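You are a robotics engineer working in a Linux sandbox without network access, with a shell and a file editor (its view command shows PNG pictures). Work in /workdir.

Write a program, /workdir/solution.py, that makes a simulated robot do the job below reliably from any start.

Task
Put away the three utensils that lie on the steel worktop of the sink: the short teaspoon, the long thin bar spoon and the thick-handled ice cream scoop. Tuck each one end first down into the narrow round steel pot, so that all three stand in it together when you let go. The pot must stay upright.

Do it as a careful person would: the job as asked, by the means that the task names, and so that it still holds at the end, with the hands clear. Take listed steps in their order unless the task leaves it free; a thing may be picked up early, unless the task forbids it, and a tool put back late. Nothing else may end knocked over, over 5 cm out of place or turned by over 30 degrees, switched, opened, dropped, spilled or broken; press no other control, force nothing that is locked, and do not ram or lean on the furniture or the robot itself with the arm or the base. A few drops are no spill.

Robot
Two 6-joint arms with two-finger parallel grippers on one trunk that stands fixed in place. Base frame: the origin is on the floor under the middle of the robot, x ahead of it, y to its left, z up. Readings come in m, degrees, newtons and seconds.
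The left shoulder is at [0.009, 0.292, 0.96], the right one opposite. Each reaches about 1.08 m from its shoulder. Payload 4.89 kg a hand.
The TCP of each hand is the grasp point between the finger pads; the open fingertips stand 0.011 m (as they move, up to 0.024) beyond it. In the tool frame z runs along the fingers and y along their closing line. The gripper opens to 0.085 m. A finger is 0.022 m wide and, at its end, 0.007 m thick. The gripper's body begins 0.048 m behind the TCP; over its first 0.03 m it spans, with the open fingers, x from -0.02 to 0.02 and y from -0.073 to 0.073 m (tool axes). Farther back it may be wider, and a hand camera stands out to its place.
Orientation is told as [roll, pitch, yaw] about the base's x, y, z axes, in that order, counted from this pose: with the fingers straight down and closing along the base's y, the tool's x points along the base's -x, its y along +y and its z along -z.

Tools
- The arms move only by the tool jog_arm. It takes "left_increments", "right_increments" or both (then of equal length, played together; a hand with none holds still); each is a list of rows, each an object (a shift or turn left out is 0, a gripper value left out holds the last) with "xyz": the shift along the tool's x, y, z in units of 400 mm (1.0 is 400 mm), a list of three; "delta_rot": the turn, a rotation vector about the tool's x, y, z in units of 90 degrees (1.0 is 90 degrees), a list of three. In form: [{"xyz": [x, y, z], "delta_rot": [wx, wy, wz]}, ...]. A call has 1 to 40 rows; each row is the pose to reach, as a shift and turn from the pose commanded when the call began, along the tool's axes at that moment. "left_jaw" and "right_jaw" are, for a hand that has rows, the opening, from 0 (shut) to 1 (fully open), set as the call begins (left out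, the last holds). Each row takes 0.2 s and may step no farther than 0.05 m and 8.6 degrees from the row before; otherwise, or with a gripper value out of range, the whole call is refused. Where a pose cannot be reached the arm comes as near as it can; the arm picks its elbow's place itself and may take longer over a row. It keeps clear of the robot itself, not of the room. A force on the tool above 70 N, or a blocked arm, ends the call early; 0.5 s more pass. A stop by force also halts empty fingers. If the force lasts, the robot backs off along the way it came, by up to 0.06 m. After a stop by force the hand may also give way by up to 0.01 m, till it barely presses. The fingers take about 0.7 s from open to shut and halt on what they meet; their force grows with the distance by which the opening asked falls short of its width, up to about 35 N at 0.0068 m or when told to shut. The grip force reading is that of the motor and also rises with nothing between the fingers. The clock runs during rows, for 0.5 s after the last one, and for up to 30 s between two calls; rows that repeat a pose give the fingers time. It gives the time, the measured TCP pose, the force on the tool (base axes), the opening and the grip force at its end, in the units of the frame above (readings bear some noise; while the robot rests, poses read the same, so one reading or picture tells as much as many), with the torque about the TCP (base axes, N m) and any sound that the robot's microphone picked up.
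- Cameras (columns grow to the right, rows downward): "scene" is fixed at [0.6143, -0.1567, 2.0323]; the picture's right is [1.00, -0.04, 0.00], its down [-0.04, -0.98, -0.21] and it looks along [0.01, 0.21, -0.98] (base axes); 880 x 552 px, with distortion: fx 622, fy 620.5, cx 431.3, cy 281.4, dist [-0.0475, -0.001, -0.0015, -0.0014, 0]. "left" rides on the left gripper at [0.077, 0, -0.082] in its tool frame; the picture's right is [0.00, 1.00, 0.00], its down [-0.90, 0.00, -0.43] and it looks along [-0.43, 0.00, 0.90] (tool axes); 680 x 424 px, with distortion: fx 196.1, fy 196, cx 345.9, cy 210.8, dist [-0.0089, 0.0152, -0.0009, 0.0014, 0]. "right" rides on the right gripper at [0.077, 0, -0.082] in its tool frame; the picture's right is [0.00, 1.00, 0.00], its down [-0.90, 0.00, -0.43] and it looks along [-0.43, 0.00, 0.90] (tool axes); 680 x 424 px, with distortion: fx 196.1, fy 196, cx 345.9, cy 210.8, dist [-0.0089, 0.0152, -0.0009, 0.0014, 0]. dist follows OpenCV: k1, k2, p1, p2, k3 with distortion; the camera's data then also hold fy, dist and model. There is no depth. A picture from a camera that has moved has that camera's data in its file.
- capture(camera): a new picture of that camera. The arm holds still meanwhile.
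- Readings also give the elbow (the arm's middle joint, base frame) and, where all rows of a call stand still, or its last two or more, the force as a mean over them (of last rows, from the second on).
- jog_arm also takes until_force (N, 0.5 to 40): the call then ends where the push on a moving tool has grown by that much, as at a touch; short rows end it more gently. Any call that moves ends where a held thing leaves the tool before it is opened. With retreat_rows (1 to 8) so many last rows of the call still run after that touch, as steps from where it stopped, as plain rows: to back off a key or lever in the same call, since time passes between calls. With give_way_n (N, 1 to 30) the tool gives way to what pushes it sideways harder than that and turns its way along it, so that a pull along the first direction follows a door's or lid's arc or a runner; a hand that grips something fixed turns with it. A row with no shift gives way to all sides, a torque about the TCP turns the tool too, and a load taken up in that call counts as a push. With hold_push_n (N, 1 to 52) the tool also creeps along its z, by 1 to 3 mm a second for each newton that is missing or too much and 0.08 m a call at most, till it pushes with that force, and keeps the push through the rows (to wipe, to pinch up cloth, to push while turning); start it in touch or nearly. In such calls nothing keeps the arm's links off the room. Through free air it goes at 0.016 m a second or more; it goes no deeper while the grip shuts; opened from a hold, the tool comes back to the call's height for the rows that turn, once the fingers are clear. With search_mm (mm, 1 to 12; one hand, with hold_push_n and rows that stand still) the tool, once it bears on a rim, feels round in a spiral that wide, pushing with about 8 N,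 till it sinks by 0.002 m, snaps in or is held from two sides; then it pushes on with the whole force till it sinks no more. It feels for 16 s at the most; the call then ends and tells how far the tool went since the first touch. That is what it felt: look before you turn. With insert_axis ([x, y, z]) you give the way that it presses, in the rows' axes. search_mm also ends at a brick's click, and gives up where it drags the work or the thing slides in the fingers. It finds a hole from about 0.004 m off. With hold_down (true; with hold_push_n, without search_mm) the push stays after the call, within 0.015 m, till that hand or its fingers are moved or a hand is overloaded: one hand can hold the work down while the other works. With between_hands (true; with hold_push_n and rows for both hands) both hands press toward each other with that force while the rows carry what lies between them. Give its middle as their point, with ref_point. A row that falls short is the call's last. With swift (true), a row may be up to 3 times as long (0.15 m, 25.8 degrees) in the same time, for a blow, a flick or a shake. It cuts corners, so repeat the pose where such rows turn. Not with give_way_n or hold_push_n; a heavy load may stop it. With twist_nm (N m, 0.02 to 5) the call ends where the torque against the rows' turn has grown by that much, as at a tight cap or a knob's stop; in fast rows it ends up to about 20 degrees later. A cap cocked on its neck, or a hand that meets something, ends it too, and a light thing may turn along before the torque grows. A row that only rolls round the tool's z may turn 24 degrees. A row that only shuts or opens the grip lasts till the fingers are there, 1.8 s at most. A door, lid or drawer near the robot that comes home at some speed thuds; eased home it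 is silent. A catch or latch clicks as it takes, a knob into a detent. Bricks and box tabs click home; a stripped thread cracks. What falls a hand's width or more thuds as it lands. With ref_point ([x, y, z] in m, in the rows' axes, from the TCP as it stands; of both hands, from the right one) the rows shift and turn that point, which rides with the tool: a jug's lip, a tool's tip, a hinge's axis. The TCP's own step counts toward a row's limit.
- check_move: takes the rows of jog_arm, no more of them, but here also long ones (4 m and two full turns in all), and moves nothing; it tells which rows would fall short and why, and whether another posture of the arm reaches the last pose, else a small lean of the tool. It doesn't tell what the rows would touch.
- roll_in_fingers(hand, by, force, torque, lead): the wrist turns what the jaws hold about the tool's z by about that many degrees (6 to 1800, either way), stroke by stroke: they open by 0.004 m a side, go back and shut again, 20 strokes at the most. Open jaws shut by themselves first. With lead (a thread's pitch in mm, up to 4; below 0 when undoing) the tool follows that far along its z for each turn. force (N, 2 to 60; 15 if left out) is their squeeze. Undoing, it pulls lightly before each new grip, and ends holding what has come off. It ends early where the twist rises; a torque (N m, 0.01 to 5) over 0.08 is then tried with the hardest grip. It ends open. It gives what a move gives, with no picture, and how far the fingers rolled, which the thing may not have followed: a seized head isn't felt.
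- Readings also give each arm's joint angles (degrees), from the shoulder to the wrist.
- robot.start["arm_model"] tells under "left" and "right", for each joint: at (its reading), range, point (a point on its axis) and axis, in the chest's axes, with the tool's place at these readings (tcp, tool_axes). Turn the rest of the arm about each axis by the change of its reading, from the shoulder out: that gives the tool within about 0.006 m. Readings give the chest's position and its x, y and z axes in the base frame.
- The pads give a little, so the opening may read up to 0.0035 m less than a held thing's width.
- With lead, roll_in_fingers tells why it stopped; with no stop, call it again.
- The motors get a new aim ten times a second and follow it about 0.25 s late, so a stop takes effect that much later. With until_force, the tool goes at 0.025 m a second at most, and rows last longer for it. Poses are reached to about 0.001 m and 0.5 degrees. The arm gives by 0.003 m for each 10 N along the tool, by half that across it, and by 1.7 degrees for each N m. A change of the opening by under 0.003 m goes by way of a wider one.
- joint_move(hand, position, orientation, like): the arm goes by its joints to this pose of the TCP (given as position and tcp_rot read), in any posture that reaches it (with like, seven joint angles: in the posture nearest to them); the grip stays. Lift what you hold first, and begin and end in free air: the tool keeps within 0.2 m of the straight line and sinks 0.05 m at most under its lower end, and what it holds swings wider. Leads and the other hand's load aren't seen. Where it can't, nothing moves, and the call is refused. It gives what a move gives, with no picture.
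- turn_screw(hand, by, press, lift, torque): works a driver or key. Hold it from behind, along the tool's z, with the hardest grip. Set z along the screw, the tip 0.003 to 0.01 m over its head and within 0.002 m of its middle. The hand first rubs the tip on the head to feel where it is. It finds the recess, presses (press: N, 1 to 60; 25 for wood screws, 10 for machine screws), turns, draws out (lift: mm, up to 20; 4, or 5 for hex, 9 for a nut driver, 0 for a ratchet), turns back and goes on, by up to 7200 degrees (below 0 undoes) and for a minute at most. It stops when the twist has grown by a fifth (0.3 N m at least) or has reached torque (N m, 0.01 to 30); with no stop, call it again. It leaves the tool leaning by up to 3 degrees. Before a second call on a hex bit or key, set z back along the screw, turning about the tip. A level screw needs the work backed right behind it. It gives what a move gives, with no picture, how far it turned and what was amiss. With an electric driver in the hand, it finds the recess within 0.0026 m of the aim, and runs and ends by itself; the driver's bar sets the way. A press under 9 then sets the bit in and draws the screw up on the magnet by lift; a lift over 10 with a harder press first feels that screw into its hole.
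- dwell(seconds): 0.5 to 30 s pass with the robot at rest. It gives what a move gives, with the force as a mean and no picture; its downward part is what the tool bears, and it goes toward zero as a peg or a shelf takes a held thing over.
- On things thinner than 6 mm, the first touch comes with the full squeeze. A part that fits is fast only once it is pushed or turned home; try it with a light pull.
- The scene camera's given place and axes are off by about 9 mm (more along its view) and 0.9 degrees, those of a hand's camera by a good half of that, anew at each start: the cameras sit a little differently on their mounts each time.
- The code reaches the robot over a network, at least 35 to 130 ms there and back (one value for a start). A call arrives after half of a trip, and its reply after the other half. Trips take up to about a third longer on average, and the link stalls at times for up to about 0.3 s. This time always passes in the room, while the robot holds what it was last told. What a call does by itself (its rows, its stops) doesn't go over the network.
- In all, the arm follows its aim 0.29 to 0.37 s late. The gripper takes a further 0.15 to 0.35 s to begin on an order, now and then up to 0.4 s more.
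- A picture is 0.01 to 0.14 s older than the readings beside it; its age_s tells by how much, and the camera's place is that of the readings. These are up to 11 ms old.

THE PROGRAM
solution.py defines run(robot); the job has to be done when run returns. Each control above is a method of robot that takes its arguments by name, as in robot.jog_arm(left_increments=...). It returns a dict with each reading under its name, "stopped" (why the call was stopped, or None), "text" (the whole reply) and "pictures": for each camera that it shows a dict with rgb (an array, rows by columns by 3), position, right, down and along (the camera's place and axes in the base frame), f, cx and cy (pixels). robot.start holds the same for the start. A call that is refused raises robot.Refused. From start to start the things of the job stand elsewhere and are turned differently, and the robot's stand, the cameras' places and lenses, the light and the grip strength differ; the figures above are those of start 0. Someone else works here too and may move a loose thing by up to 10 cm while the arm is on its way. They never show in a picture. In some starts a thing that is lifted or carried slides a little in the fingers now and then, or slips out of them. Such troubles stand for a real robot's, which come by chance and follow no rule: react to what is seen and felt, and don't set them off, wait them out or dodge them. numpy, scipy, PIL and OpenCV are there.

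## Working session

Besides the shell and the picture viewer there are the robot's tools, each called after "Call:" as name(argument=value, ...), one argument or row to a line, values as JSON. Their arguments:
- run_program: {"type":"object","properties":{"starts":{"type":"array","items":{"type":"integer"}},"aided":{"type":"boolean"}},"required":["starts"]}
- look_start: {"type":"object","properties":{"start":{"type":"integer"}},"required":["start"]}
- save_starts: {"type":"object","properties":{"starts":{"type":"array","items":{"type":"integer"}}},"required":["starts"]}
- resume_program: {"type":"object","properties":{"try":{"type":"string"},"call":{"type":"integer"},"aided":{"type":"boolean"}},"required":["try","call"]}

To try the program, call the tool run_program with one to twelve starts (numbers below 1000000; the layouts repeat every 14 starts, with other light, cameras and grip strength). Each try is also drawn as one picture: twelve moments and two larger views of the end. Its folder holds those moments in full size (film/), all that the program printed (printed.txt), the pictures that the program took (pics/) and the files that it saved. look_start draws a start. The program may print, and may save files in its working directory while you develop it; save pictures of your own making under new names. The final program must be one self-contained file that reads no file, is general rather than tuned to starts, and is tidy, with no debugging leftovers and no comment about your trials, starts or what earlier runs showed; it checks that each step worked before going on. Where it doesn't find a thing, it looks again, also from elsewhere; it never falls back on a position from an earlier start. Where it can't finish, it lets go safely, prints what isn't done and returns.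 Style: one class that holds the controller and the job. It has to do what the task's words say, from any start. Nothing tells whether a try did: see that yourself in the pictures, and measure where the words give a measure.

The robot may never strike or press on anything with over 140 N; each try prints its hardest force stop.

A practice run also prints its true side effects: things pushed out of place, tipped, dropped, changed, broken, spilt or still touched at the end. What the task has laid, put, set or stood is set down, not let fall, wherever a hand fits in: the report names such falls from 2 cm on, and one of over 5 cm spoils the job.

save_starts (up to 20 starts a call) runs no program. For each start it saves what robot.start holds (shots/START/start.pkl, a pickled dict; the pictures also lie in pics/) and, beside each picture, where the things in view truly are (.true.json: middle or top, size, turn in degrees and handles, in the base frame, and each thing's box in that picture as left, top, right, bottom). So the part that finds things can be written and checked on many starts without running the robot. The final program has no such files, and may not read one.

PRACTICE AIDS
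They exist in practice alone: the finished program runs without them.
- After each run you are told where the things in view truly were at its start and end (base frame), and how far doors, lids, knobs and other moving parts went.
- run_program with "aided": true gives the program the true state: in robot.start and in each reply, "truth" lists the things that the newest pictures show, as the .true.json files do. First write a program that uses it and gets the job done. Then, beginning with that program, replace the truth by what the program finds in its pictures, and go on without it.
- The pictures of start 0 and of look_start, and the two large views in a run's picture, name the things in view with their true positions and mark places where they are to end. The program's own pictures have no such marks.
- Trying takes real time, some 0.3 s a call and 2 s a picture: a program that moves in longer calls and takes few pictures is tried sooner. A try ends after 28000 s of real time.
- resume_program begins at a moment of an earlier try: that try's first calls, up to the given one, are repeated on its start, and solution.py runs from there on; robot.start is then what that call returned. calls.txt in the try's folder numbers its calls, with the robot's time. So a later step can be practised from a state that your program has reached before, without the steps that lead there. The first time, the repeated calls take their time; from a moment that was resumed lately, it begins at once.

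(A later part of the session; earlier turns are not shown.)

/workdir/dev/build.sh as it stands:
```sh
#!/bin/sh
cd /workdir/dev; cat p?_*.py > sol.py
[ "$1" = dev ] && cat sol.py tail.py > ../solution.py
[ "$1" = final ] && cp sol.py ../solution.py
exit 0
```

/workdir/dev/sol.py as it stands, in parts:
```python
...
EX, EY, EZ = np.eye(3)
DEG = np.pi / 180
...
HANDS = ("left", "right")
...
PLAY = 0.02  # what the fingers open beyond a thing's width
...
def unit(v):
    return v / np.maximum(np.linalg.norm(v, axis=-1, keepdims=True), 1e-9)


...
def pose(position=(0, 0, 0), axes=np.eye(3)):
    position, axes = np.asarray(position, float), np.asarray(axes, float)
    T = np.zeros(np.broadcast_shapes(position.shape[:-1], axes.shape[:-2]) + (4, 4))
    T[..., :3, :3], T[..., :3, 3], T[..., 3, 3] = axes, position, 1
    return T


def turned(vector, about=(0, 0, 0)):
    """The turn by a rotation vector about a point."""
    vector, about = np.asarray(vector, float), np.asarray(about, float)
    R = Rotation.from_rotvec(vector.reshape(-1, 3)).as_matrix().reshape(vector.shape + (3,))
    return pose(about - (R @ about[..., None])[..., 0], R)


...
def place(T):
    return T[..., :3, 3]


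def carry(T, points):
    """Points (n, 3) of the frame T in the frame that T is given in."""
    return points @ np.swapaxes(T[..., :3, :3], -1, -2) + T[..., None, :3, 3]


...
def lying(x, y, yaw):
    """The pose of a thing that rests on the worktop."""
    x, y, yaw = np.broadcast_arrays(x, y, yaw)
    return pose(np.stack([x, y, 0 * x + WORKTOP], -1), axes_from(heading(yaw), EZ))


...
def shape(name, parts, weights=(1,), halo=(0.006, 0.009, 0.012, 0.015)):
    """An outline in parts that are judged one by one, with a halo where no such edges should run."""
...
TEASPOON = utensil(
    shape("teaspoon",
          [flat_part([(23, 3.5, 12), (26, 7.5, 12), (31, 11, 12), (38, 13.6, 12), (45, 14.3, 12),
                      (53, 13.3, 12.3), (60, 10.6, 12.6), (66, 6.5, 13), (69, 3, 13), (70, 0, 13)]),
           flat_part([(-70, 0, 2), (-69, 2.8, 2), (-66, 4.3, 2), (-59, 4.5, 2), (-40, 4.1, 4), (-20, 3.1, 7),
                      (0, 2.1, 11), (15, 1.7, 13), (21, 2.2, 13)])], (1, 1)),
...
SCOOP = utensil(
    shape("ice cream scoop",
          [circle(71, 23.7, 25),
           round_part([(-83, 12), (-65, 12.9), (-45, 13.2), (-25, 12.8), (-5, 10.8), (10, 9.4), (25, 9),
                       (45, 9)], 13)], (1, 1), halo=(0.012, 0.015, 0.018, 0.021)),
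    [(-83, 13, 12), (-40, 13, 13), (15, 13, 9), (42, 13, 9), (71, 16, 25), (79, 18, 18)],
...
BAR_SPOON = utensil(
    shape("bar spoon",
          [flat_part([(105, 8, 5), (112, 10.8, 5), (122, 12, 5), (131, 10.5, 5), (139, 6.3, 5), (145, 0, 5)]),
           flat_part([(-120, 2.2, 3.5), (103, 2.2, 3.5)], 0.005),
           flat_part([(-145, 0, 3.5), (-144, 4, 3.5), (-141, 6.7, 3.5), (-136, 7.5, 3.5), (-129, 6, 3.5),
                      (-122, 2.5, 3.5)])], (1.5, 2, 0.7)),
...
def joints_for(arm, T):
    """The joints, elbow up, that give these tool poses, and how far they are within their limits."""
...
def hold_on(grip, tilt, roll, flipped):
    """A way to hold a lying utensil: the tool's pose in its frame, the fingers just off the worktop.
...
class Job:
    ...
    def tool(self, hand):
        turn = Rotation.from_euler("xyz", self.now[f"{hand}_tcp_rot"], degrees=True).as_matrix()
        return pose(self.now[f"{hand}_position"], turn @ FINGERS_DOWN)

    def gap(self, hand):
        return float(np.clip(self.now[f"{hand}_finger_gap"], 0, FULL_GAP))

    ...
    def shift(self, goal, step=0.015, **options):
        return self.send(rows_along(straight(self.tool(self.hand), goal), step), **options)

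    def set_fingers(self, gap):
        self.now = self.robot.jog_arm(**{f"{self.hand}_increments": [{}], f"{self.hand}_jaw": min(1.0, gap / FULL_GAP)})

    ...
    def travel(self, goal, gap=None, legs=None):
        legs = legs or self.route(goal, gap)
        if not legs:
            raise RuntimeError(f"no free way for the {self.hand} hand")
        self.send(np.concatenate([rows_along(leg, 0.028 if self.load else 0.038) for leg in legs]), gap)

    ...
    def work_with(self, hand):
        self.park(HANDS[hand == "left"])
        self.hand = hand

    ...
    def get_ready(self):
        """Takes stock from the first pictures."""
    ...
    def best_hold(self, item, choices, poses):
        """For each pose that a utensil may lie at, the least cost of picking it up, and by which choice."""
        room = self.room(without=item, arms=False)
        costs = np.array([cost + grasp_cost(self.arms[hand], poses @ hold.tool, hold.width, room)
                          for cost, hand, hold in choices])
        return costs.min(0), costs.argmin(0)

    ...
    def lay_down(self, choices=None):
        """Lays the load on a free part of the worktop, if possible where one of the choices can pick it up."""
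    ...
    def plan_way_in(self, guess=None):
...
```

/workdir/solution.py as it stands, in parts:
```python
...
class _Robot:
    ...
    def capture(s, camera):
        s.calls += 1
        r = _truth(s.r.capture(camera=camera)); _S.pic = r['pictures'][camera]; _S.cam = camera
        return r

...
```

View /workdir/m0.png

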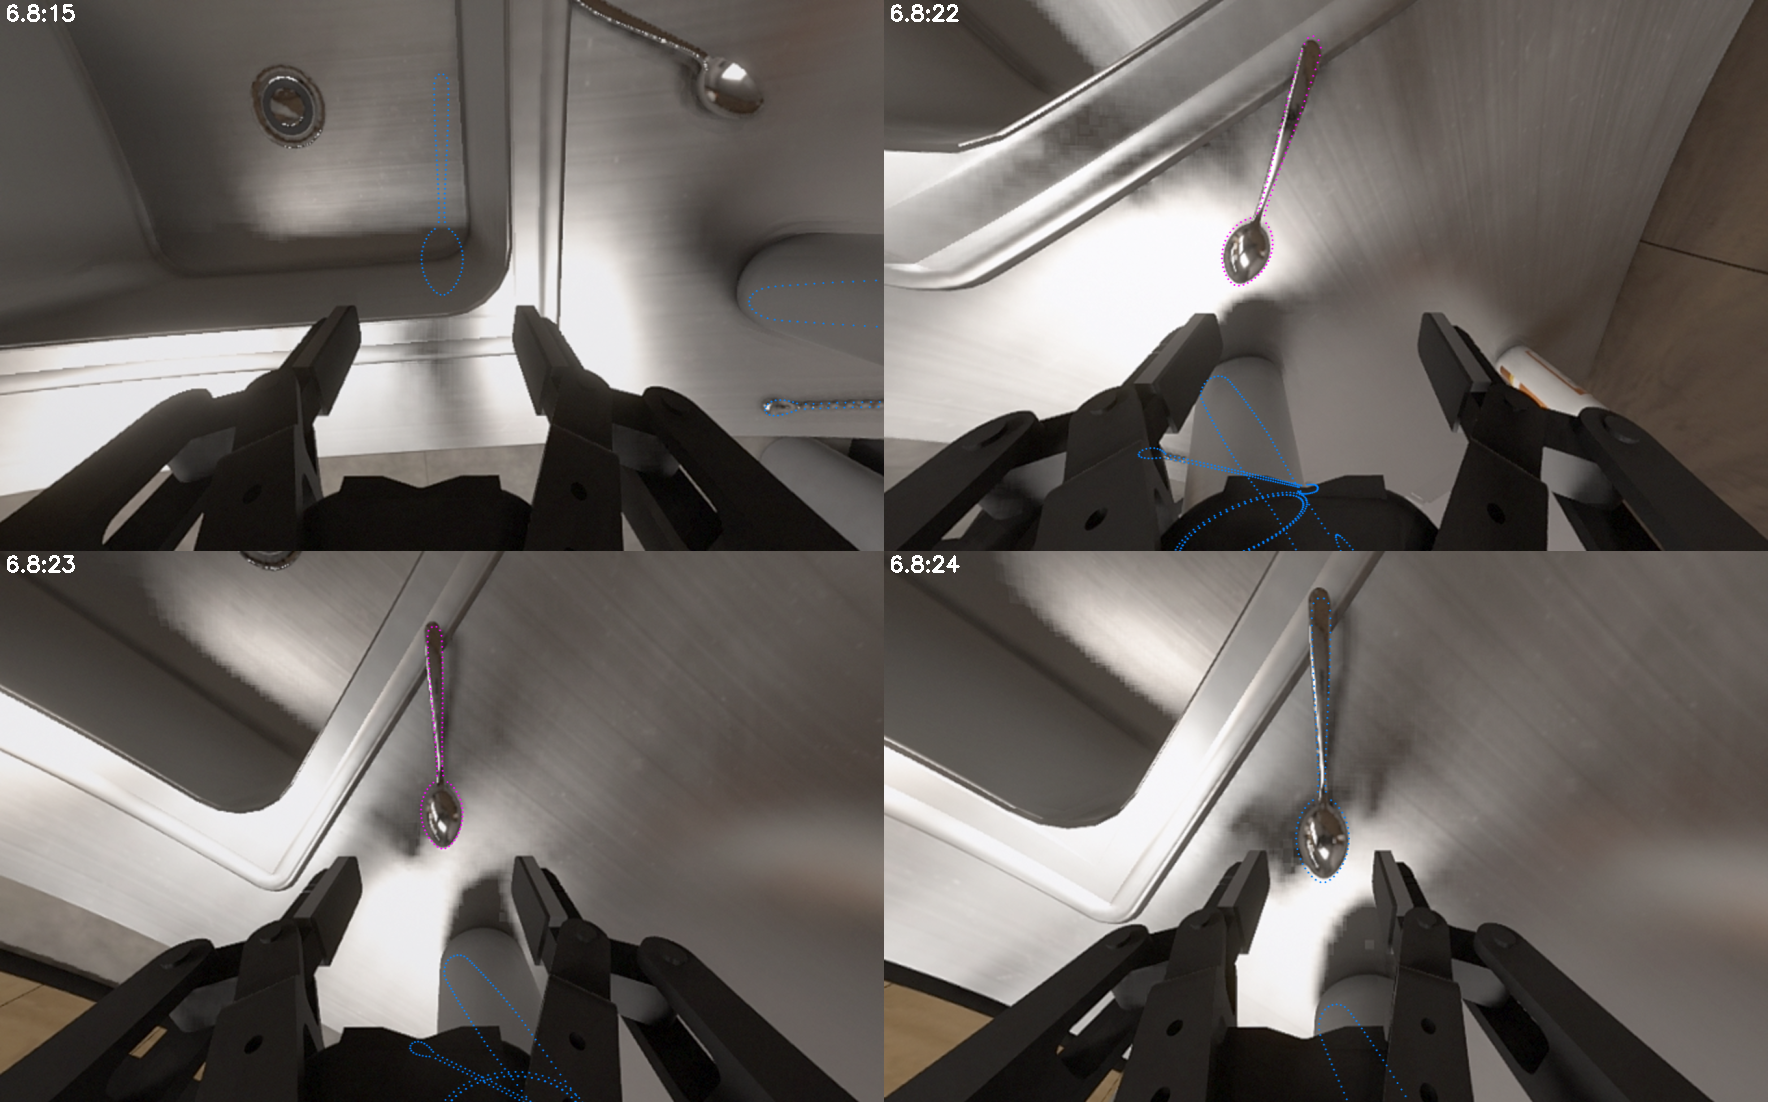

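```bash
cd /workdir/dev; cat > e4.py <<'E'

# ---- experiment: teaspoon grips
import time, traceback, pickle
np.set_printoptions(precision=1, suppress=True, linewidth=200)
def truth(r):
    t = r['truth']; t = t['things'] if isinstance(t, dict) else t
    return {th['name']: th for th in t}
class X(Job):
    n = 0
    def snap(self, tag, item):
        r = self.robot.capture(camera=self.hand); T = truth(r); self.T.update(T); th = T.get(item.shape.name)
        pic = dict(r['pictures'][self.hand]); pic['rgb'] = cv2.imencode('.png', np.asarray(pic['rgb']))[1]
        pickle.dump(dict(pic=pic, truth=T, tool=self.tool(self.hand), mount=self.mounts[self.hand], gap=self.gap(self.hand), name=item.shape.name,
                         state=item.state, pose=item.pose), open(f'x{self.n:03d}.pkl', 'wb')); self.n += 1
        if th:
            inv = np.linalg.inv(self.tool(self.hand))
            print(f'  x{self.n-1:03d} {tag} t={self.now["time"]} c', carry(inv, np.array([th['centre']]))[0] * 1000, 'tilt', th['tilt'], 'gap', self.gap(self.hand), 'F', self.now[f'{self.hand}_grasp_force'])
        else: print(tag, 'unseen')
    def sync(self):
        for k, it in self.items.items():
            th = self.T['steel spoon pot' if k == 'pot' else k]
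            if it is not self.load:
                it.state, it.error, it.pose = 'lying', 0.002, lying(*th['centre'][:2], 0 if k == 'pot' else th['yaw'] * DEG)
    def trial(self, item, holds, squeeze):
        self.sync()
        others = [(0, hand, h) for hand in HANDS for h in holds]
        (cost,), (best,) = self.best_hold(item, others, item.pose[None])
        if cost == np.inf: print('unreachable'); return False
        _, hand, hold = others[best]
        print('TRIAL', item.shape.name, hand, hold.kind, 'roll', round((hold.cost - (hold.kind[1] / 35) ** 2) * 8), 'squeeze', squeeze, 'tilt', self.T[item.shape.name]['tilt'])
        self.work_with(hand); opening = hold.width + PLAY
        self.travel(item.pose @ hold.tool @ pose(-0.07 * EZ), opening)
        self.snap('above', item); self.sync()
        grasp = item.pose @ hold.tool
        self.shift(grasp @ pose(-0.012 * EZ), 0.008); self.shift(grasp, 0.002, touch=3)
        self.set_fingers(0 if squeeze is None else hold.width + 0.0005 - squeeze)
        self.robot.dwell(seconds=0.5)
        self.snap('shut', item)
        item.pose = np.linalg.inv(self.tool(hand)) @ item.pose; item.pose[1, 3] = 0
        item.state, item.width, self.load = 'held', self.gap(hand), item
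        try:
            self.shift(pose(0.04 * EZ) @ self.tool(hand), 0.01); self.snap('lifted', item)
            plan = self.plan_way_in()
            self.travel(plan.tools[-1]); self.snap('over pot', item)
            self.now = self.robot.dwell(seconds=10); self.snap('waited', item)
            self.lay_down(self.choices); self.snap('laid', item)
        except RuntimeError as e:
            print('  !!', e)
            if self.load: self.lay_down(self.choices)
            self.shift(pose(0.05 * EZ) @ self.tool(hand)); self.snap('after', item)
        return True
    def run(self):
        self.get_ready(); self.T = truth(self.robot.start)
        t = self.items['teaspoon']; bowl = TEASPOON.grips[0]
        self.choices = [(0, h, hold_on((0.006, 0.012, 0.004), 40, 0, False)) for h in HANDS]
        B = lambda rolls: [hold_on(bowl, tilt, r, False) for tilt in (12, 20, 0) for r in rolls]
        N = lambda tilts: [hold_on((0.006, 0.012, 0.004), tilt, 0, False) for tilt in tilts]
        for holds, sq in ((B([0]), 0.002), (N([40]), None), (B([14, -14]), 0.002), (B([14, -14]), None), (N([20]), None)):
            try: self.trial(t, holds, sq)
            except Exception: print(traceback.format_exc()); break
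def run(robot): X(robot).run()
E
./build.sh; cat sol.py e4.py > ../solution.py
```

```text
(no output)
```

Call:
run_program(
  starts=[8,0],
  aided=true,
)

```text
start 8: the program ran to its end; ended at 156 s after 68 calls; force stops 0; side effects: none; picture: runs/007_start8/film.png
truly, at the start (base frame, m): ice cream scoop middle [0.879, -0.032, 0.923], turned -73.0 degrees; steel spoon pot middle [0.764, 0.268, 0.96], turned -144.0 degrees; teaspoon middle [0.916, 0.379, 0.918], turned -124.0 degrees; bar spoon middle [0.668, 0.123, 0.914], turned -87.0 degrees
truly, at the end (base frame, m): ice cream scoop middle [0.879, -0.032, 0.923], turned -73.0 degrees; steel spoon pot middle [0.764, 0.268, 0.96], turned -144.0 degrees; teaspoon middle [0.795, 0.158, 0.918], turned -30.0 degrees; bar spoon middle [0.668, 0.123, 0.914], turned -87.0 degrees; spray bottle trigger middle [1.038, 0.011, 1.135], turned to -0.0 degrees (shut 0.0, open 20.0); spray bottle middle [1.05, -0.024, 1.045], turned -70.0 degrees; top sink unit drawer middle [0.875, -0.03, 0.787], slid to 0.0 (shut 0.0, open 0.475)
truly, parts that move: spray bottle trigger turns from 0 (shut) to 20 (open) degrees: -0 at the start, -0 to -0 on the way, -0 at the end; top sink unit drawer slides from 0 (shut) to 475 (open) mm: 0 at the start, 0 to 0 on the way, 0 at the end; tap lever turns from 0 (shut) to 40 (open) degrees: 0 at the start, 0 to 0 on the way, 0 at the end; second sink unit drawer slides from 0 (shut) to 475 (open) mm: 0 at the start, 0 to 0 on the way, 0 at the end
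TRIAL teaspoon left (0.046, 12, False) roll 0 squeeze 0.002 tilt 13
  x000 above t=14.0 c [45.7 -0.5 98.1] tilt 13 gap 0.0482 F 0.0
  x001 shut t=20.9 c [44.5 -0.7 27.5] tilt 13 gap 0.028 F 1.7
  x002 lifted t=24.4 c [38.2 -3.8 42.6] tilt 24 gap 0.0273 F 0.1
  x003 over pot t=31.7 c [122.8 151.8 207.4] tilt 18 gap 0.0271 F 0.0
  x004 waited t=42.5 c [122.9 151.9 207.4] tilt 18 gap 0.0271 F 0.1
  x005 laid t=57.9 c [  6.6 -36.8  70.2] tilt 18 gap 0.0487 F 0.1
TRIAL teaspoon left (0.006, 40, False) roll 0 squeeze None tilt 18
  x006 above t=67.8 c [ 2.3 -0.5 93. ] tilt 18 gap 0.0244 F 0.1
  x007 shut t=75.1 c [ 1.5  0.8 25.4] tilt 13 gap 0.0063 F 22.1
  x008 lifted t=78.6 c [ 1.8  0.6 25.1] tilt 13 gap 0.0063 F 22.4
  !! no way into the pot for the teaspoon as it is held
  x009 after t=92.3 c [-30.8   1.4 114.3] tilt 18 gap 0.0259 F 0.0
TRIAL teaspoon left (0.046, 0, False) roll 14 squeeze 0.002 tilt 18
  x010 above t=95.3 c [45.3 -1.9 91. ] tilt 18 gap 0.0486 F 0.0
  x011 shut t=102.3 c [45.2 -0.9 22.1] tilt 16 gap 0.0283 F 3.3
  x012 lifted t=105.9 c [45.1 -0.9 22.4] tilt 16 gap 0.0283 F 2.9
  x013 over pot t=112.6 c [45.2 -0.6 21.9] tilt 73 gap 0.0283 F 3.4
  x014 waited t=123.3 c [45.4 -0.5 21.8] tilt 73 gap 0.0283 F 2.9
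  x015 laid t=138.2 c [45.4 -2.  71.3] tilt 18 gap 0.0485 F 0.0
TRIAL teaspoon left (0.046, 12, False) roll 14 squeeze None tilt 18
  x016 above t=140.2 c [ 45.2  -0.6 103.4] tilt 18 gap 0.0485 F 0.0
  x017 shut t=147.7 c [43.8  0.  33.4] tilt 18 gap 0.0285 F 24.1
  x018 lifted t=151.2 c [43.6 -0.1 33.7] tilt 18 gap 0.0285 F 23.5
  !! the teaspoon slipped out
  x019 after t=156.0 c [ 67.    6.7 219.8] tilt 176 gap 0.0 F 18.2
unreachable

start 0: the program ran to its end; ended at 138 s after 61 calls; force stops 0; side effects: none; picture: runs/007_start0/film.png
truly, at the start (base frame, m): ice cream scoop middle [0.874, -0.265, 0.923], turned -179.0 degrees; steel spoon pot middle [0.846, -0.108, 0.96], turned -103.0 degrees; teaspoon middle [0.753, 0.303, 0.917], turned 127.0 degrees; bar spoon middle [0.738, -0.04, 0.914], turned 104.0 degrees
truly, at the end (base frame, m): ice cream scoop middle [0.874, -0.265, 0.923], turned -179.0 degrees; steel spoon pot middle [0.846, -0.108, 0.96], turned -103.0 degrees; teaspoon middle [1.003, -0.07, 0.917], turned -84.0 degrees; bar spoon middle [0.738, -0.04, 0.914], turned 104.0 degrees; spray bottle trigger middle [1.049, -0.165, 1.135], turned to -0.0 degrees (shut 0.0, open 20.0); spray bottle middle [1.061, -0.2, 1.045], turned -70.0 degrees
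truly, parts that move: top sink unit drawer slides from 0 (shut) to 475 (open) mm: 0 at the start, 0 to 0 on the way, 0 at the end; spray bottle trigger turns from 0 (shut) to 20 (open) degrees: -0 at the start, -0 to -0 on the way, -0 at the end; second sink unit drawer slides from 0 (shut) to 475 (open) mm: 0 at the start, 0 to 0 on the way, 0 at the end
TRIAL teaspoon left (0.046, 12, False) roll 0 squeeze 0.002 tilt 0
  x000 above t=12.6 c [43.4 -1.  97.7] tilt 0 gap 0.0485 F 0.1
  x001 shut t=20.8 c [43.9  0.7 28.1] tilt 1 gap 0.0285 F 4.0
  x002 lifted t=24.2 c [43.4  0.7 30.9] tilt 4 gap 0.0285 F 4.1
  x003 over pot t=31.8 c [40.8  1.  37.7] tilt 84 gap 0.0285 F 3.8
  x004 waited t=42.5 c [40.6  1.  37.5] tilt 84 gap 0.0285 F 4.5
  x005 laid t=57.5 c [45.3  5.4 78.2] tilt 0 gap 0.0494 F 0.0
TRIAL teaspoon left (0.006, 40, False) roll 0 squeeze None tilt 0
  x006 above t=60.0 c [ 0.9  0.2 95. ] tilt 0 gap 0.0241 F 0.0
  x007 shut t=66.8 c [ 0.7 -0.3 24.9] tilt 1 gap 0.006 F 33.3
  !! the teaspoon slipped out
  x008 after t=72.5 c [-52.    4.1  96.4] tilt 13 gap 0.0001 F 27.2
TRIAL teaspoon left (0.046, 12, False) roll 14 squeeze 0.002 tilt 13
  x009 above t=75.1 c [ 43.7   1.5 104.2] tilt 13 gap 0.0488 F 0.1
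  x010 shut t=81.9 c [44.2  1.1 32.7] tilt 13 gap 0.0283 F 5.5
  x011 lifted t=85.4 c [43.6  0.5 32.8] tilt 13 gap 0.0283 F 5.2
  x012 over pot t=91.7 c [44.3  0.2 32.6] tilt 81 gap 0.0283 F 5.5
  x013 waited t=102.4 c [44.3  0.2 32.6] tilt 81 gap 0.0283 F 5.3
  x014 laid t=117.6 c [44.8  1.5 83.3] tilt 13 gap 0.0479 F 0.0
TRIAL teaspoon left (0.046, 12, False) roll 14 squeeze None tilt 13
  x015 above t=119.1 c [ 43.6   0.8 102.5] tilt 13 gap 0.0479 F 0.1
  x016 shut t=126.4 c [44.1 -0.7 32.9] tilt 12 gap 0.0283 F 34.4
  x017 lifted t=129.8 c [44.5 -0.1 33.1] tilt 12 gap 0.0283 F 34.5
  !! the teaspoon slipped out
  x018 after t=137.8 c [213.5 239.2 177.1] tilt 13 gap 0.0 F 28.7
unreachable
```

```bash
cd /workdir/dev; cat > e5.py <<'E'

# ---- experiment: creep of the teaspoon at rest in the fingers
import time, traceback, pickle
np.set_printoptions(precision=1, suppress=True, linewidth=200)
def truth(r):
    t = r['truth']; t = t['things'] if isinstance(t, dict) else t
    return {th['name']: th for th in t}
class X(Job):
    def see(self, item, cap=True):
        if cap: self.T.update(truth(self.robot.capture(camera=self.hand)))
        else: self.T.update(truth(self.now))
        th = self.T[item.shape.name]
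        c = carry(np.linalg.inv(self.tool(self.hand)), np.array([th['centre']]))[0] * 1000
        return f"{self.now['time']:.0f}:{np.rint(c).astype(int).tolist()}t{th['tilt']} g{self.gap(self.hand)*1000:.1f}"
    def sync(self):
        for k, it in self.items.items():
            th = self.T['steel spoon pot' if k == 'pot' else k]
            it.state, it.error, it.pose = 'lying', 0.002, lying(*th['centre'][:2], 0 if k == 'pot' else th['yaw'] * DEG)
    def trial(self, item, holds, short):
        self.sync()
        others = [(0, hand, h) for hand in HANDS for h in holds]
        (cost,), (best,) = self.best_hold(item, others, item.pose[None])
        if cost == np.inf: print('unreachable'); return False
        _, hand, hold = others[best]
        self.work_with(hand); opening = hold.width + PLAY
        self.travel(item.pose @ hold.tool @ pose(-0.04 * EZ), opening)
        self.see(item); self.sync()
        print('TRIAL', hand, hold.kind, 'short', short, 'tilt', self.T[item.shape.name]['tilt'])
        grasp = item.pose @ hold.tool
        self.shift(grasp @ pose(-0.008 * EZ), 0.008); self.shift(grasp, 0.002, touch=3)
        self.set_fingers(max(0, hold.width - short)); self.now = self.robot.dwell(seconds=0.5)
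        out = [self.see(item), f"F{self.now[hand + '_grasp_force']}"]
        base = self.tool(hand)
        try:
            for z, n in ((0.012, 4), (0.06, 4)):
                self.shift(pose(z * EZ) @ base, 0.01); out.append('| ' + self.see(item, False))
                for _ in range(n):
                    self.now = self.robot.dwell(seconds=3); out.append(self.see(item, False))
            out.append('cap ' + self.see(item))
        except RuntimeError as e: out.append(str(e)[-60:])
        print('   ', '  '.join(out))
        if self.gap(hand) > 0.5 * hold.width: self.shift(base, 0.006); self.set_fingers(opening)
        self.shift(base @ pose(-0.07 * EZ)); self.see(item)
    def run(self):
        self.get_ready(); self.T = truth(self.robot.start)
        t = self.items['teaspoon']
        B = [hold_on(TEASPOON.grips[0], tilt, 0, False) for tilt in (12, 0)]
        N = [hold_on((0.008, 0.012, 0.005), tilt, 0, False) for tilt in (20, 0)]
        H = [hold_on((-0.03, 0.005, 0.008), 0, 0, f) for f in (False, True)]
        for holds, sq in ((B, 0.003), (B, 0.1), (N, 0.1), (H, 0.1), (B, 0.003), (N, 0.003), (B, 0.1)):
            try: self.trial(t, holds, sq)
            except Exception: print(traceback.format_exc()); break
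def run(robot): X(robot).run()
E
cat sol.py e5.py > ../solution.py
```

```text
(no output)
```

Call:
run_program(
  starts=[8,0,2],
  aided=true,
)

```text
start 8: the program ran to its end; ended at 54 s after 20 calls; force stops 0; side effects: none; picture: runs/008_start8/film.png
truly, at the start (base frame, m): ice cream scoop middle [0.879, -0.032, 0.923], turned -73.0 degrees; steel spoon pot middle [0.764, 0.268, 0.96], turned -144.0 degrees; teaspoon middle [0.916, 0.379, 0.918], turned -124.0 degrees; bar spoon middle [0.668, 0.123, 0.914], turned -87.0 degrees
truly, at the end (base frame, m): ice cream scoop middle [0.879, -0.032, 0.923], turned -73.0 degrees; steel spoon pot middle [0.764, 0.268, 0.96], turned -144.0 degrees; teaspoon middle [0.912, 0.385, 0.919], turned -110.0 degrees; bar spoon middle [0.668, 0.123, 0.914], turned -87.0 degrees; spray bottle trigger middle [1.038, 0.011, 1.135], turned to -0.0 degrees (shut 0.0, open 20.0); spray bottle middle [1.05, -0.024, 1.045], turned -70.0 degrees; tap lever middle [1.178, 0.64, 0.982], turned to 0.0 degrees (shut 0.0, open 40.0); top sink unit drawer middle [0.875, -0.03, 0.787], slid to 0.0 (shut 0.0, open 0.475)
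truly, parts that move: spray bottle trigger turns from 0 (shut) to 20 (open) degrees: -0 at the start, -0 to -0 on the way, -0 at the end; top sink unit drawer slides from 0 (shut) to 475 (open) mm: 0 at the start, 0 to 0 on the way, 0 at the end; tap lever turns from 0 (shut) to 40 (open) degrees: 0 at the start, 0 to 0 on the way, 0 at the end
TRIAL left (0.046, 12, False) short 0.003 tilt 13
    20:[44, 0, 27]t14 g28.2  F4.8  | 22:[43, 0, 26]t14 g28.2  25:[44, -1, 27]t14 g28.2  29:[44, -1, 27]t14 g28.2  32:[44, -1, 27]t14 g28.2  36:[44, -1, 27]t14 g28.2  | 38:[34, -8, 85]t18 g25.2  42:[34, -8, 85]t18 g25.2  46:[34, -8, 85]t18 g25.2  49:[34, -8, 85]t18 g25.2  53:[34, -8, 85]t18 g25.2  cap 53:[34, -8, 85]t18 g25.2
Traceback (most recent call last):
  File "solution.py", line 1224, in run
    try: self.trial(t, holds, sq)
         ~~~~~~~~~~^^^^^^^^^^^^^^
  File "solution.py", line 1215, in trial
    if self.gap(hand) > 0.5 * hold.width: self.shift(base, 0.006); self.set_fingers(opening)
                                          ~~~~~~~~~~^^^^^^^^^^^^^
  File "solution.py", line 842, in shift
    return self.send(rows_along(straight(self.tool(self.hand), goal), step), **options)
           ~~~~~~~~~^^^^^^^^^^^^^^^^^^^^^^^^^^^^^^^^^^^^^^^^^^^^^^^^^^^^^^^^^^^^^^^^^^^
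  File "solution.py", line 832, in send
    raise RuntimeError(f"the {hand} hand did not get there: {stopped or 'it fell short'}")
RuntimeError: the left hand did not get there: stopped in row 1 (left hand): the held thing left the tool; the commanded pose is now the measured one

start 0: the program ran to its end; ended at 328 s after 146 calls; force stops 0; side effects: none; picture: runs/008_start0/film.png
truly, at the start (base frame, m): ice cream scoop middle [0.874, -0.265, 0.923], turned -179.0 degrees; steel spoon pot middle [0.846, -0.108, 0.96], turned -103.0 degrees; teaspoon middle [0.753, 0.303, 0.917], turned 127.0 degrees; bar spoon middle [0.738, -0.04, 0.914], turned 104.0 degrees
truly, at the end (base frame, m): ice cream scoop middle [0.874, -0.265, 0.923], turned -179.0 degrees; steel spoon pot middle [0.846, -0.108, 0.96], turned -103.0 degrees; teaspoon middle [0.752, 0.25, 0.917], turned 153.0 degrees; bar spoon middle [0.738, -0.04, 0.914], turned 104.0 degrees; top sink unit drawer middle [0.925, -0.03, 0.787], slid to 0.0 (shut 0.0, open 0.475)
truly, parts that move: top sink unit drawer slides from 0 (shut) to 475 (open) mm: 0 at the start, 0 to 0 on the way, 0 at the end; second sink unit drawer slides from 0 (shut) to 475 (open) mm: 0 at the start, 0 to 0 on the way, 0 at the end
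TRIAL left (0.046, 12, False) short 0.003 tilt 0
    20:[44, -1, 29]t0 g28.5  F10.1  | 22:[45, 0, 29]t0 g28.5  25:[44, -1, 28]t0 g28.5  29:[44, -1, 28]t0 g28.5  32:[44, -1, 28]t0 g28.5  36:[44, -1, 28]t0 g28.5  | 38:[45, 0, 29]t0 g28.5  42:[45, 0, 29]t0 g28.5  45:[45, 0, 29]t0 g28.5  49:[45, 0, 29]t0 g28.5  52:[45, 0, 29]t0 g28.5  cap 52:[45, 0, 29]t0 g28.5
TRIAL left (0.046, 12, False) short 0.1 tilt 0
    69:[46, 0, 29]t5 g28.3  F34.8  | 70:[46, 0, 29]t5 g28.3  74:[46, 0, 29]t5 g28.3  77:[46, 0, 29]t5 g28.3  81:[46, 0, 29]t5 g28.3  84:[46, 0, 29]t5 g28.3  | 87:[45, 0, 30]t5 g28.3  90:[45, 0, 30]t5 g28.3  94:[45, 0, 30]t5 g28.3  98:[45, 0, 30]t5 g28.3  101:[45, 0, 30]t5 g28.3  cap 101:[45, 0, 30]t5 g28.3
TRIAL left (0.008, 20, False) short 0.1 tilt 5
    117:[5, 1, 23]t5 g5.9  F33.9  | 119:[5, 0, 23]t5 g5.9  122:[5, 0, 23]t5 g5.9  126:[5, 0, 23]t5 g5.9  130:[5, 0, 23]t5 g5.9  133:[5, 0, 23]t5 g5.9  ng left the tool; the commanded pose is now the measured one
TRIAL left (-0.03, 0, False) short 0.1 tilt 18
    146:[-30, 0, 17]t18 g8.3  F34.6  | 148:[-30, 3, 15]t92 g2.5  152:[-30, 3, 15]t92 g2.5  155:[-30, 3, 15]t92 g2.5  159:[-30, 3, 15]t92 g2.5  162:[-30, 3, 15]t91 g2.5  | 165:[-30, 3, 15]t91 g2.5  168:[-30, 3, 15]t91 g2.5  172:[-30, 3, 15]t91 g2.5  175:[-30, 3, 15]t91 g2.5  179:[-30, 3, 15]t91 g2.5  cap 179:[-30, 3, 15]t91 g2.5
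TRIAL left (0.046, 12, False) short 0.003 tilt 13
    191:[45, 0, 28]t13 g28.1  F8.7  | 192:[45, 0, 28]t13 g28.1  196:[45, 0, 28]t13 g28.1  199:[45, 0, 28]t13 g28.1  203:[45, 0, 28]t13 g28.1  206:[45, 0, 28]t13 g28.1  | 209:[45, 0, 28]t13 g28.1  212:[45, 0, 28]t13 g28.1  216:[45, 0, 28]t13 g28.1  219:[45, 0, 28]t13 g28.1  223:[45, 0, 28]t13 g28.1  cap 223:[45, 0, 28]t13 g28.1
TRIAL left (0.008, 20, False) short 0.003 tilt 0
    240:[6, 1, 23]t3 g5.9  F33.6  | 241:[7, 0, 23]t3 g5.9  245:[7, 0, 23]t3 g5.9  248:[7, 0, 23]t3 g5.9  252:[7, 0, 23]t3 g5.9  256:[7, 0, 23]t3 g5.9  | 258:[7, 0, 23]t3 g5.9  262:[7, 0, 23]t3 g5.9  265:[7, 0, 23]t3 g5.9  269:[7, 0, 23]t3 g5.9  272:[7, 0, 23]t3 g5.9  cap 272:[7, 0, 23]t3 g5.9
TRIAL left (0.046, 12, False) short 0.1 tilt 5
    288:[45, 0, 29]t5 g28.6  F34.4  | 290:[45, 0, 29]t5 g28.6  293:[45, 0, 29]t5 g28.6  297:[45, 0, 29]t5 g28.6  300:[45, 0, 29]t5 g28.6  304:[45, 0, 29]t5 g28.6  | 306:[45, 0, 28]t5 g28.6  310:[45, 0, 29]t5 g28.6  313:[45, 0, 29]t5 g28.6  317:[45, 0, 29]t5 g28.6  320:[45, 0, 29]t5 g28.6  cap 320:[45, 0, 29]t5 g28.6

start 2: the program ran to its end; ended at 349 s after 155 calls; force stops 0; side effects: none; picture: runs/008_start2/film.png
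truly, at the start (base frame, m): ice cream scoop middle [0.819, -0.25, 0.923], turned -110.0 degrees; steel spoon pot middle [0.841, 0.101, 0.96], turned 139.0 degrees; teaspoon middle [0.771, 0.261, 0.917], turned 67.0 degrees; bar spoon middle [0.68, -0.004, 0.914], turned -67.0 degrees
truly, at the end (base frame, m): ice cream scoop middle [0.819, -0.25, 0.923], turned -110.0 degrees; steel spoon pot middle [0.841, 0.101, 0.96], turned 139.0 degrees; teaspoon middle [0.768, 0.259, 0.917], turned 67.0 degrees; bar spoon middle [0.68, -0.004, 0.914], turned -67.0 degrees; top sink unit drawer middle [0.875, -0.03, 0.787], slid to 0.0 (shut 0.0, open 0.475)
truly, parts that move: top sink unit drawer slides from 0 (shut) to 475 (open) mm: 0 at the start, 0 to 0 on the way, 0 at the end; second sink unit drawer slides from 0 (shut) to 475 (open) mm: 0 at the start, 0 to 0 on the way, 0 at the end
RIAL left (0.046, 12, False) short 0.003 tilt 0
    19:[43, 0, 28]t0 g28.3  F12.1  | 20:[43, 0, 28]t0 g28.3  24:[43, 0, 28]t0 g28.3  28:[43, 0, 28]t0 g28.3  31:[43, 0, 28]t0 g28.3  35:[43, 0, 28]t0 g28.3  | 37:[43, 0, 29]t1 g28.3  40:[44, 0, 29]t1 g28.3  44:[44, 0, 29]t1 g28.3  48:[44, 0, 28]t1 g28.3  51:[44, 0, 28]t1 g28.3  cap 51:[44, 0, 28]t1 g28.3
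TRIAL left (0.046, 12, False) short 0.1 tilt 0
    66:[44, 0, 28]t0 g28.5  F41.8  | 68:[44, 0, 28]t0 g28.5  72:[44, 0, 29]t0 g28.5  75:[44, 0, 29]t0 g28.5  79:[44, 0, 29]t0 g28.5  82:[44, 0, 29]t0 g28.5  | 84:[43, 0, 29]t0 g28.5  88:[43, 0, 29]t0 g28.5  92:[43, 0, 29]t0 g28.5  95:[43, 0, 29]t0 g28.5  99:[43, 0, 29]t0 g28.5  cap 99:[43, 0, 29]t0 g28.5
TRIAL left (0.008, 20, False) short 0.1 tilt 0
    115:[7, 0, 23]t0 g6.0  F40.3  | 116:[6, 0, 22]t0 g6.0  120:[7, 0, 22]t0 g6.0  124:[7, 0, 22]t0 g6.0  127:[7, 0, 22]t0 g6.0  131:[6, 0, 22]t0 g6.0  | 133:[6, 0, 23]t0 g6.0  136:[6, 0, 23]t0 g6.0  140:[6, 0, 23]t0 g6.0  144:[7, 0, 23]t0 g6.0  147:[6, 0, 23]t0 g6.0  cap 147:[6, 0, 23]t0 g6.0
TRIAL left (-0.03, 0, False) short 0.1 tilt 0
    164:[-30, 0, 17]t0 g8.7  F41.8  | 165:[-30, 0, 18]t0 g8.7  169:[-30, 0, 18]t0 g8.7  172:[-30, 0, 18]t0 g8.7  176:[-30, 0, 18]t0 g8.7  180:[-30, 0, 18]t0 g8.7  | 182:[-29, 0, 18]t0 g8.7  186:[-29, 0, 18]t0 g8.7  189:[-29, 0, 18]t0 g8.7  193:[-29, 0, 18]t0 g8.7  196:[-29, 0, 18]t0 g8.7  cap 196:[-29, 0, 18]t0 g8.7
TRIAL left (0.046, 12, False) short 0.003 tilt 0
    212:[44, -1, 28]t1 g28.5  F11.5  | 214:[44, -1, 28]t1 g28.5  218:[44, -1, 28]t1 g28.5  221:[44, -1, 28]t1 g28.5  225:[44, -1, 28]t1 g28.5  228:[44, -1, 28]t1 g28.5  | 230:[43, -1, 28]t1 g28.5  234:[43, -1, 28]t1 g28.5  238:[43, -1, 28]t1 g28.5  241:[43, -1, 28]t1 g28.5  245:[43, -1, 28]t1 g28.5  cap 245:[43, -1, 28]t1 g28.5
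TRIAL left (0.008, 20, False) short 0.003 tilt 0
    261:[5, -1, 23]t1 g6.1  F40.4  | 263:[5, 0, 24]t1 g6.1  266:[5, 0, 23]t1 g6.1  270:[5, 0, 23]t1 g6.1  273:[5, 0, 23]t1 g6.1  277:[5, 0, 23]t1 g6.1  | 279:[6, 0, 23]t1 g6.1  283:[6, 0, 23]t1 g6.1  286:[6, 0, 23]t1 g6.1  290:[6, 0, 23]t1 g6.1  293:[6, 0, 23]t1 g6.1  cap 293:[6, 0, 23]t1 g6.1
TRIAL left (0.046, 12, False) short 0.1 tilt 0
    310:[44, 1, 28]t0 g28.5  F41.6  | 312:[44, 1, 29]t0 g28.5  315:[45, 1, 28]t0 g28.5  319:[45, 1, 28]t0 g28.5  322:[44, 1, 28]t0 g28.5  326:[45, 1, 28]t0 g28.5  | 328:[45, 0, 28]t0 g28.5  332:[45, 0, 28]t0 g28.5  335:[45, 0, 28]t0 g28.5  339:[45, 0, 28]t0 g28.5  342:[45, 0, 28]t0 g28.5  cap 342:[45, 0, 28]t0 g28.5
```

```bash
cd /workdir/dev; cat > e6.py <<'E'

# ---- experiment: what carried things do in the fingers
import time, traceback, pickle
np.set_printoptions(precision=1, suppress=True, linewidth=200)
def truth(r):
    t = r['truth']; t = t['things'] if isinstance(t, dict) else t
    return {th['name']: th for th in t}
class X(Job):
    n = 0
    def snap(self, item, tag):
        r = self.robot.capture(camera=self.hand); self.T.update(truth(r))
        pic = dict(r['pictures'][self.hand]); pic['rgb'] = cv2.imencode('.png', np.asarray(pic['rgb']))[1]
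        pickle.dump(dict(pic=pic, truth=dict(self.T), tool=self.tool(self.hand), mount=self.mounts[self.hand], gap=self.gap(self.hand), name=item.shape.name,
                         tag=tag, pose=np.linalg.inv(self.grasp) @ item.pose if tag != 'above' else None), open(f'x{self.n:03d}.pkl', 'wb')); self.n += 1
    def inhand(self, item):
        self.T.update(truth(self.now)); th = self.T[item.shape.name]
        return carry(np.linalg.inv(self.tool(self.hand)), np.array([th['centre']]))[0] * 1000
    def sync(self):
        for k, it in self.items.items():
            th = self.T['steel spoon pot' if k == 'pot' else k]
            it.state, it.error, it.pose = 'lying', 0.002, lying(*th['centre'][:2], 0 if k == 'pot' else th['yaw'] * DEG)
    def trial(self, item, holds):
        self.sync()
        others = [(0.01 * i, hand, h) for hand in HANDS for i, h in enumerate(holds)]
        (cost,), (best,) = self.best_hold(item, others, item.pose[None])
        if cost == np.inf: print('unreachable', item.shape.name); return False
        _, hand, hold = others[best]
        self.work_with(hand); opening = hold.width + PLAY
        self.travel(item.pose @ hold.tool @ pose(-0.04 * EZ), opening)
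        self.snap(item, 'above'); self.sync()
        grasp = item.pose @ hold.tool
        self.shift(grasp @ pose(-0.008 * EZ), 0.008); self.shift(grasp, 0.002, touch=3)
        self.set_fingers(0); base = self.grasp = self.tool(hand)
        c0 = self.inhand(item)
        print(f'TRIAL t={self.now["time"]}', item.shape.name, hand, hold.kind, 'roll', round((hold.cost - (hold.kind[1] / 35) ** 2) * 8), 'tilt', self.T[item.shape.name]['tilt'], 'c', c0, 'gap', self.gap(hand))
        up = lambda z: pose(z * EZ) @ base
        s = -1 if hold.kind[2] else 1
        inward = unit((self.arms[hand].base - place(base)) * [1, 1, 0])
        over = lambda a, d: pose(0.19 * EZ + d * inward) @ base @ turned(s * a * DEG * EY)
        way = [up(0.03), up(0.07), up(0.19), over(-25, 0.02), over(-50, 0.05), over(-25, -0.02), up(0.19), up(0.07), up(0.02)]
        for i, T in enumerate(way):
            if joints_for(self.arms[hand], T)[1] < 0: continue
            try: self.shift(T, 0.02)
            except RuntimeError as e: print('    ', i, str(e)[:90])
            c = self.inhand(item)
            if np.linalg.norm(c - c0) > 2:
                self.snap(item, 'changed'); c0 = c
                print(f'     step {i} t={self.now["time"]} x{self.n-1:03d} c', c, 'tilt', self.T[item.shape.name]['tilt'], 'gap', self.gap(hand), self.now.get('sound') or '')
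                if np.linalg.norm(c) > 80 or self.gap(hand) < 0.3 * hold.width: break
            elif i in (1, 4): self.snap(item, 'held')
        else:
            self.shift(base, 0.004, touch=3); self.set_fingers(opening); self.shift(base @ pose(-0.07 * EZ))
        self.inhand(item)
    def run(self):
        self.get_ready(); self.T = truth(self.robot.start)
        t, s, b = (self.items[k.name] for k in (TEASPOON, SCOOP, BAR_SPOON))
        S = [hold_on(SCOOP.grips[0], tilt, 0, f) for f in (False, True) for tilt in (12, 4, -10)]
        B = [hold_on(BAR_SPOON.grips[0], 0, 0, f) for f in (True, False)]
        T = lambda r: [hold_on(TEASPOON.grips[0], tilt, r, f) for f in (False, True) for tilt in (12, 0, -20)]
        for item, holds in ((s, S), (b, B), (s, S), (b, B), (t, T(0)), (t, T(12)), (s, S), (b, B), (t, T(-12))):
            try: self.trial(item, holds)
            except Exception: print(traceback.format_exc()[-300:]); break
def run(robot): X(robot).run()
E
cat sol.py e6.py > ../solution.py
```

```text
(no output)
```

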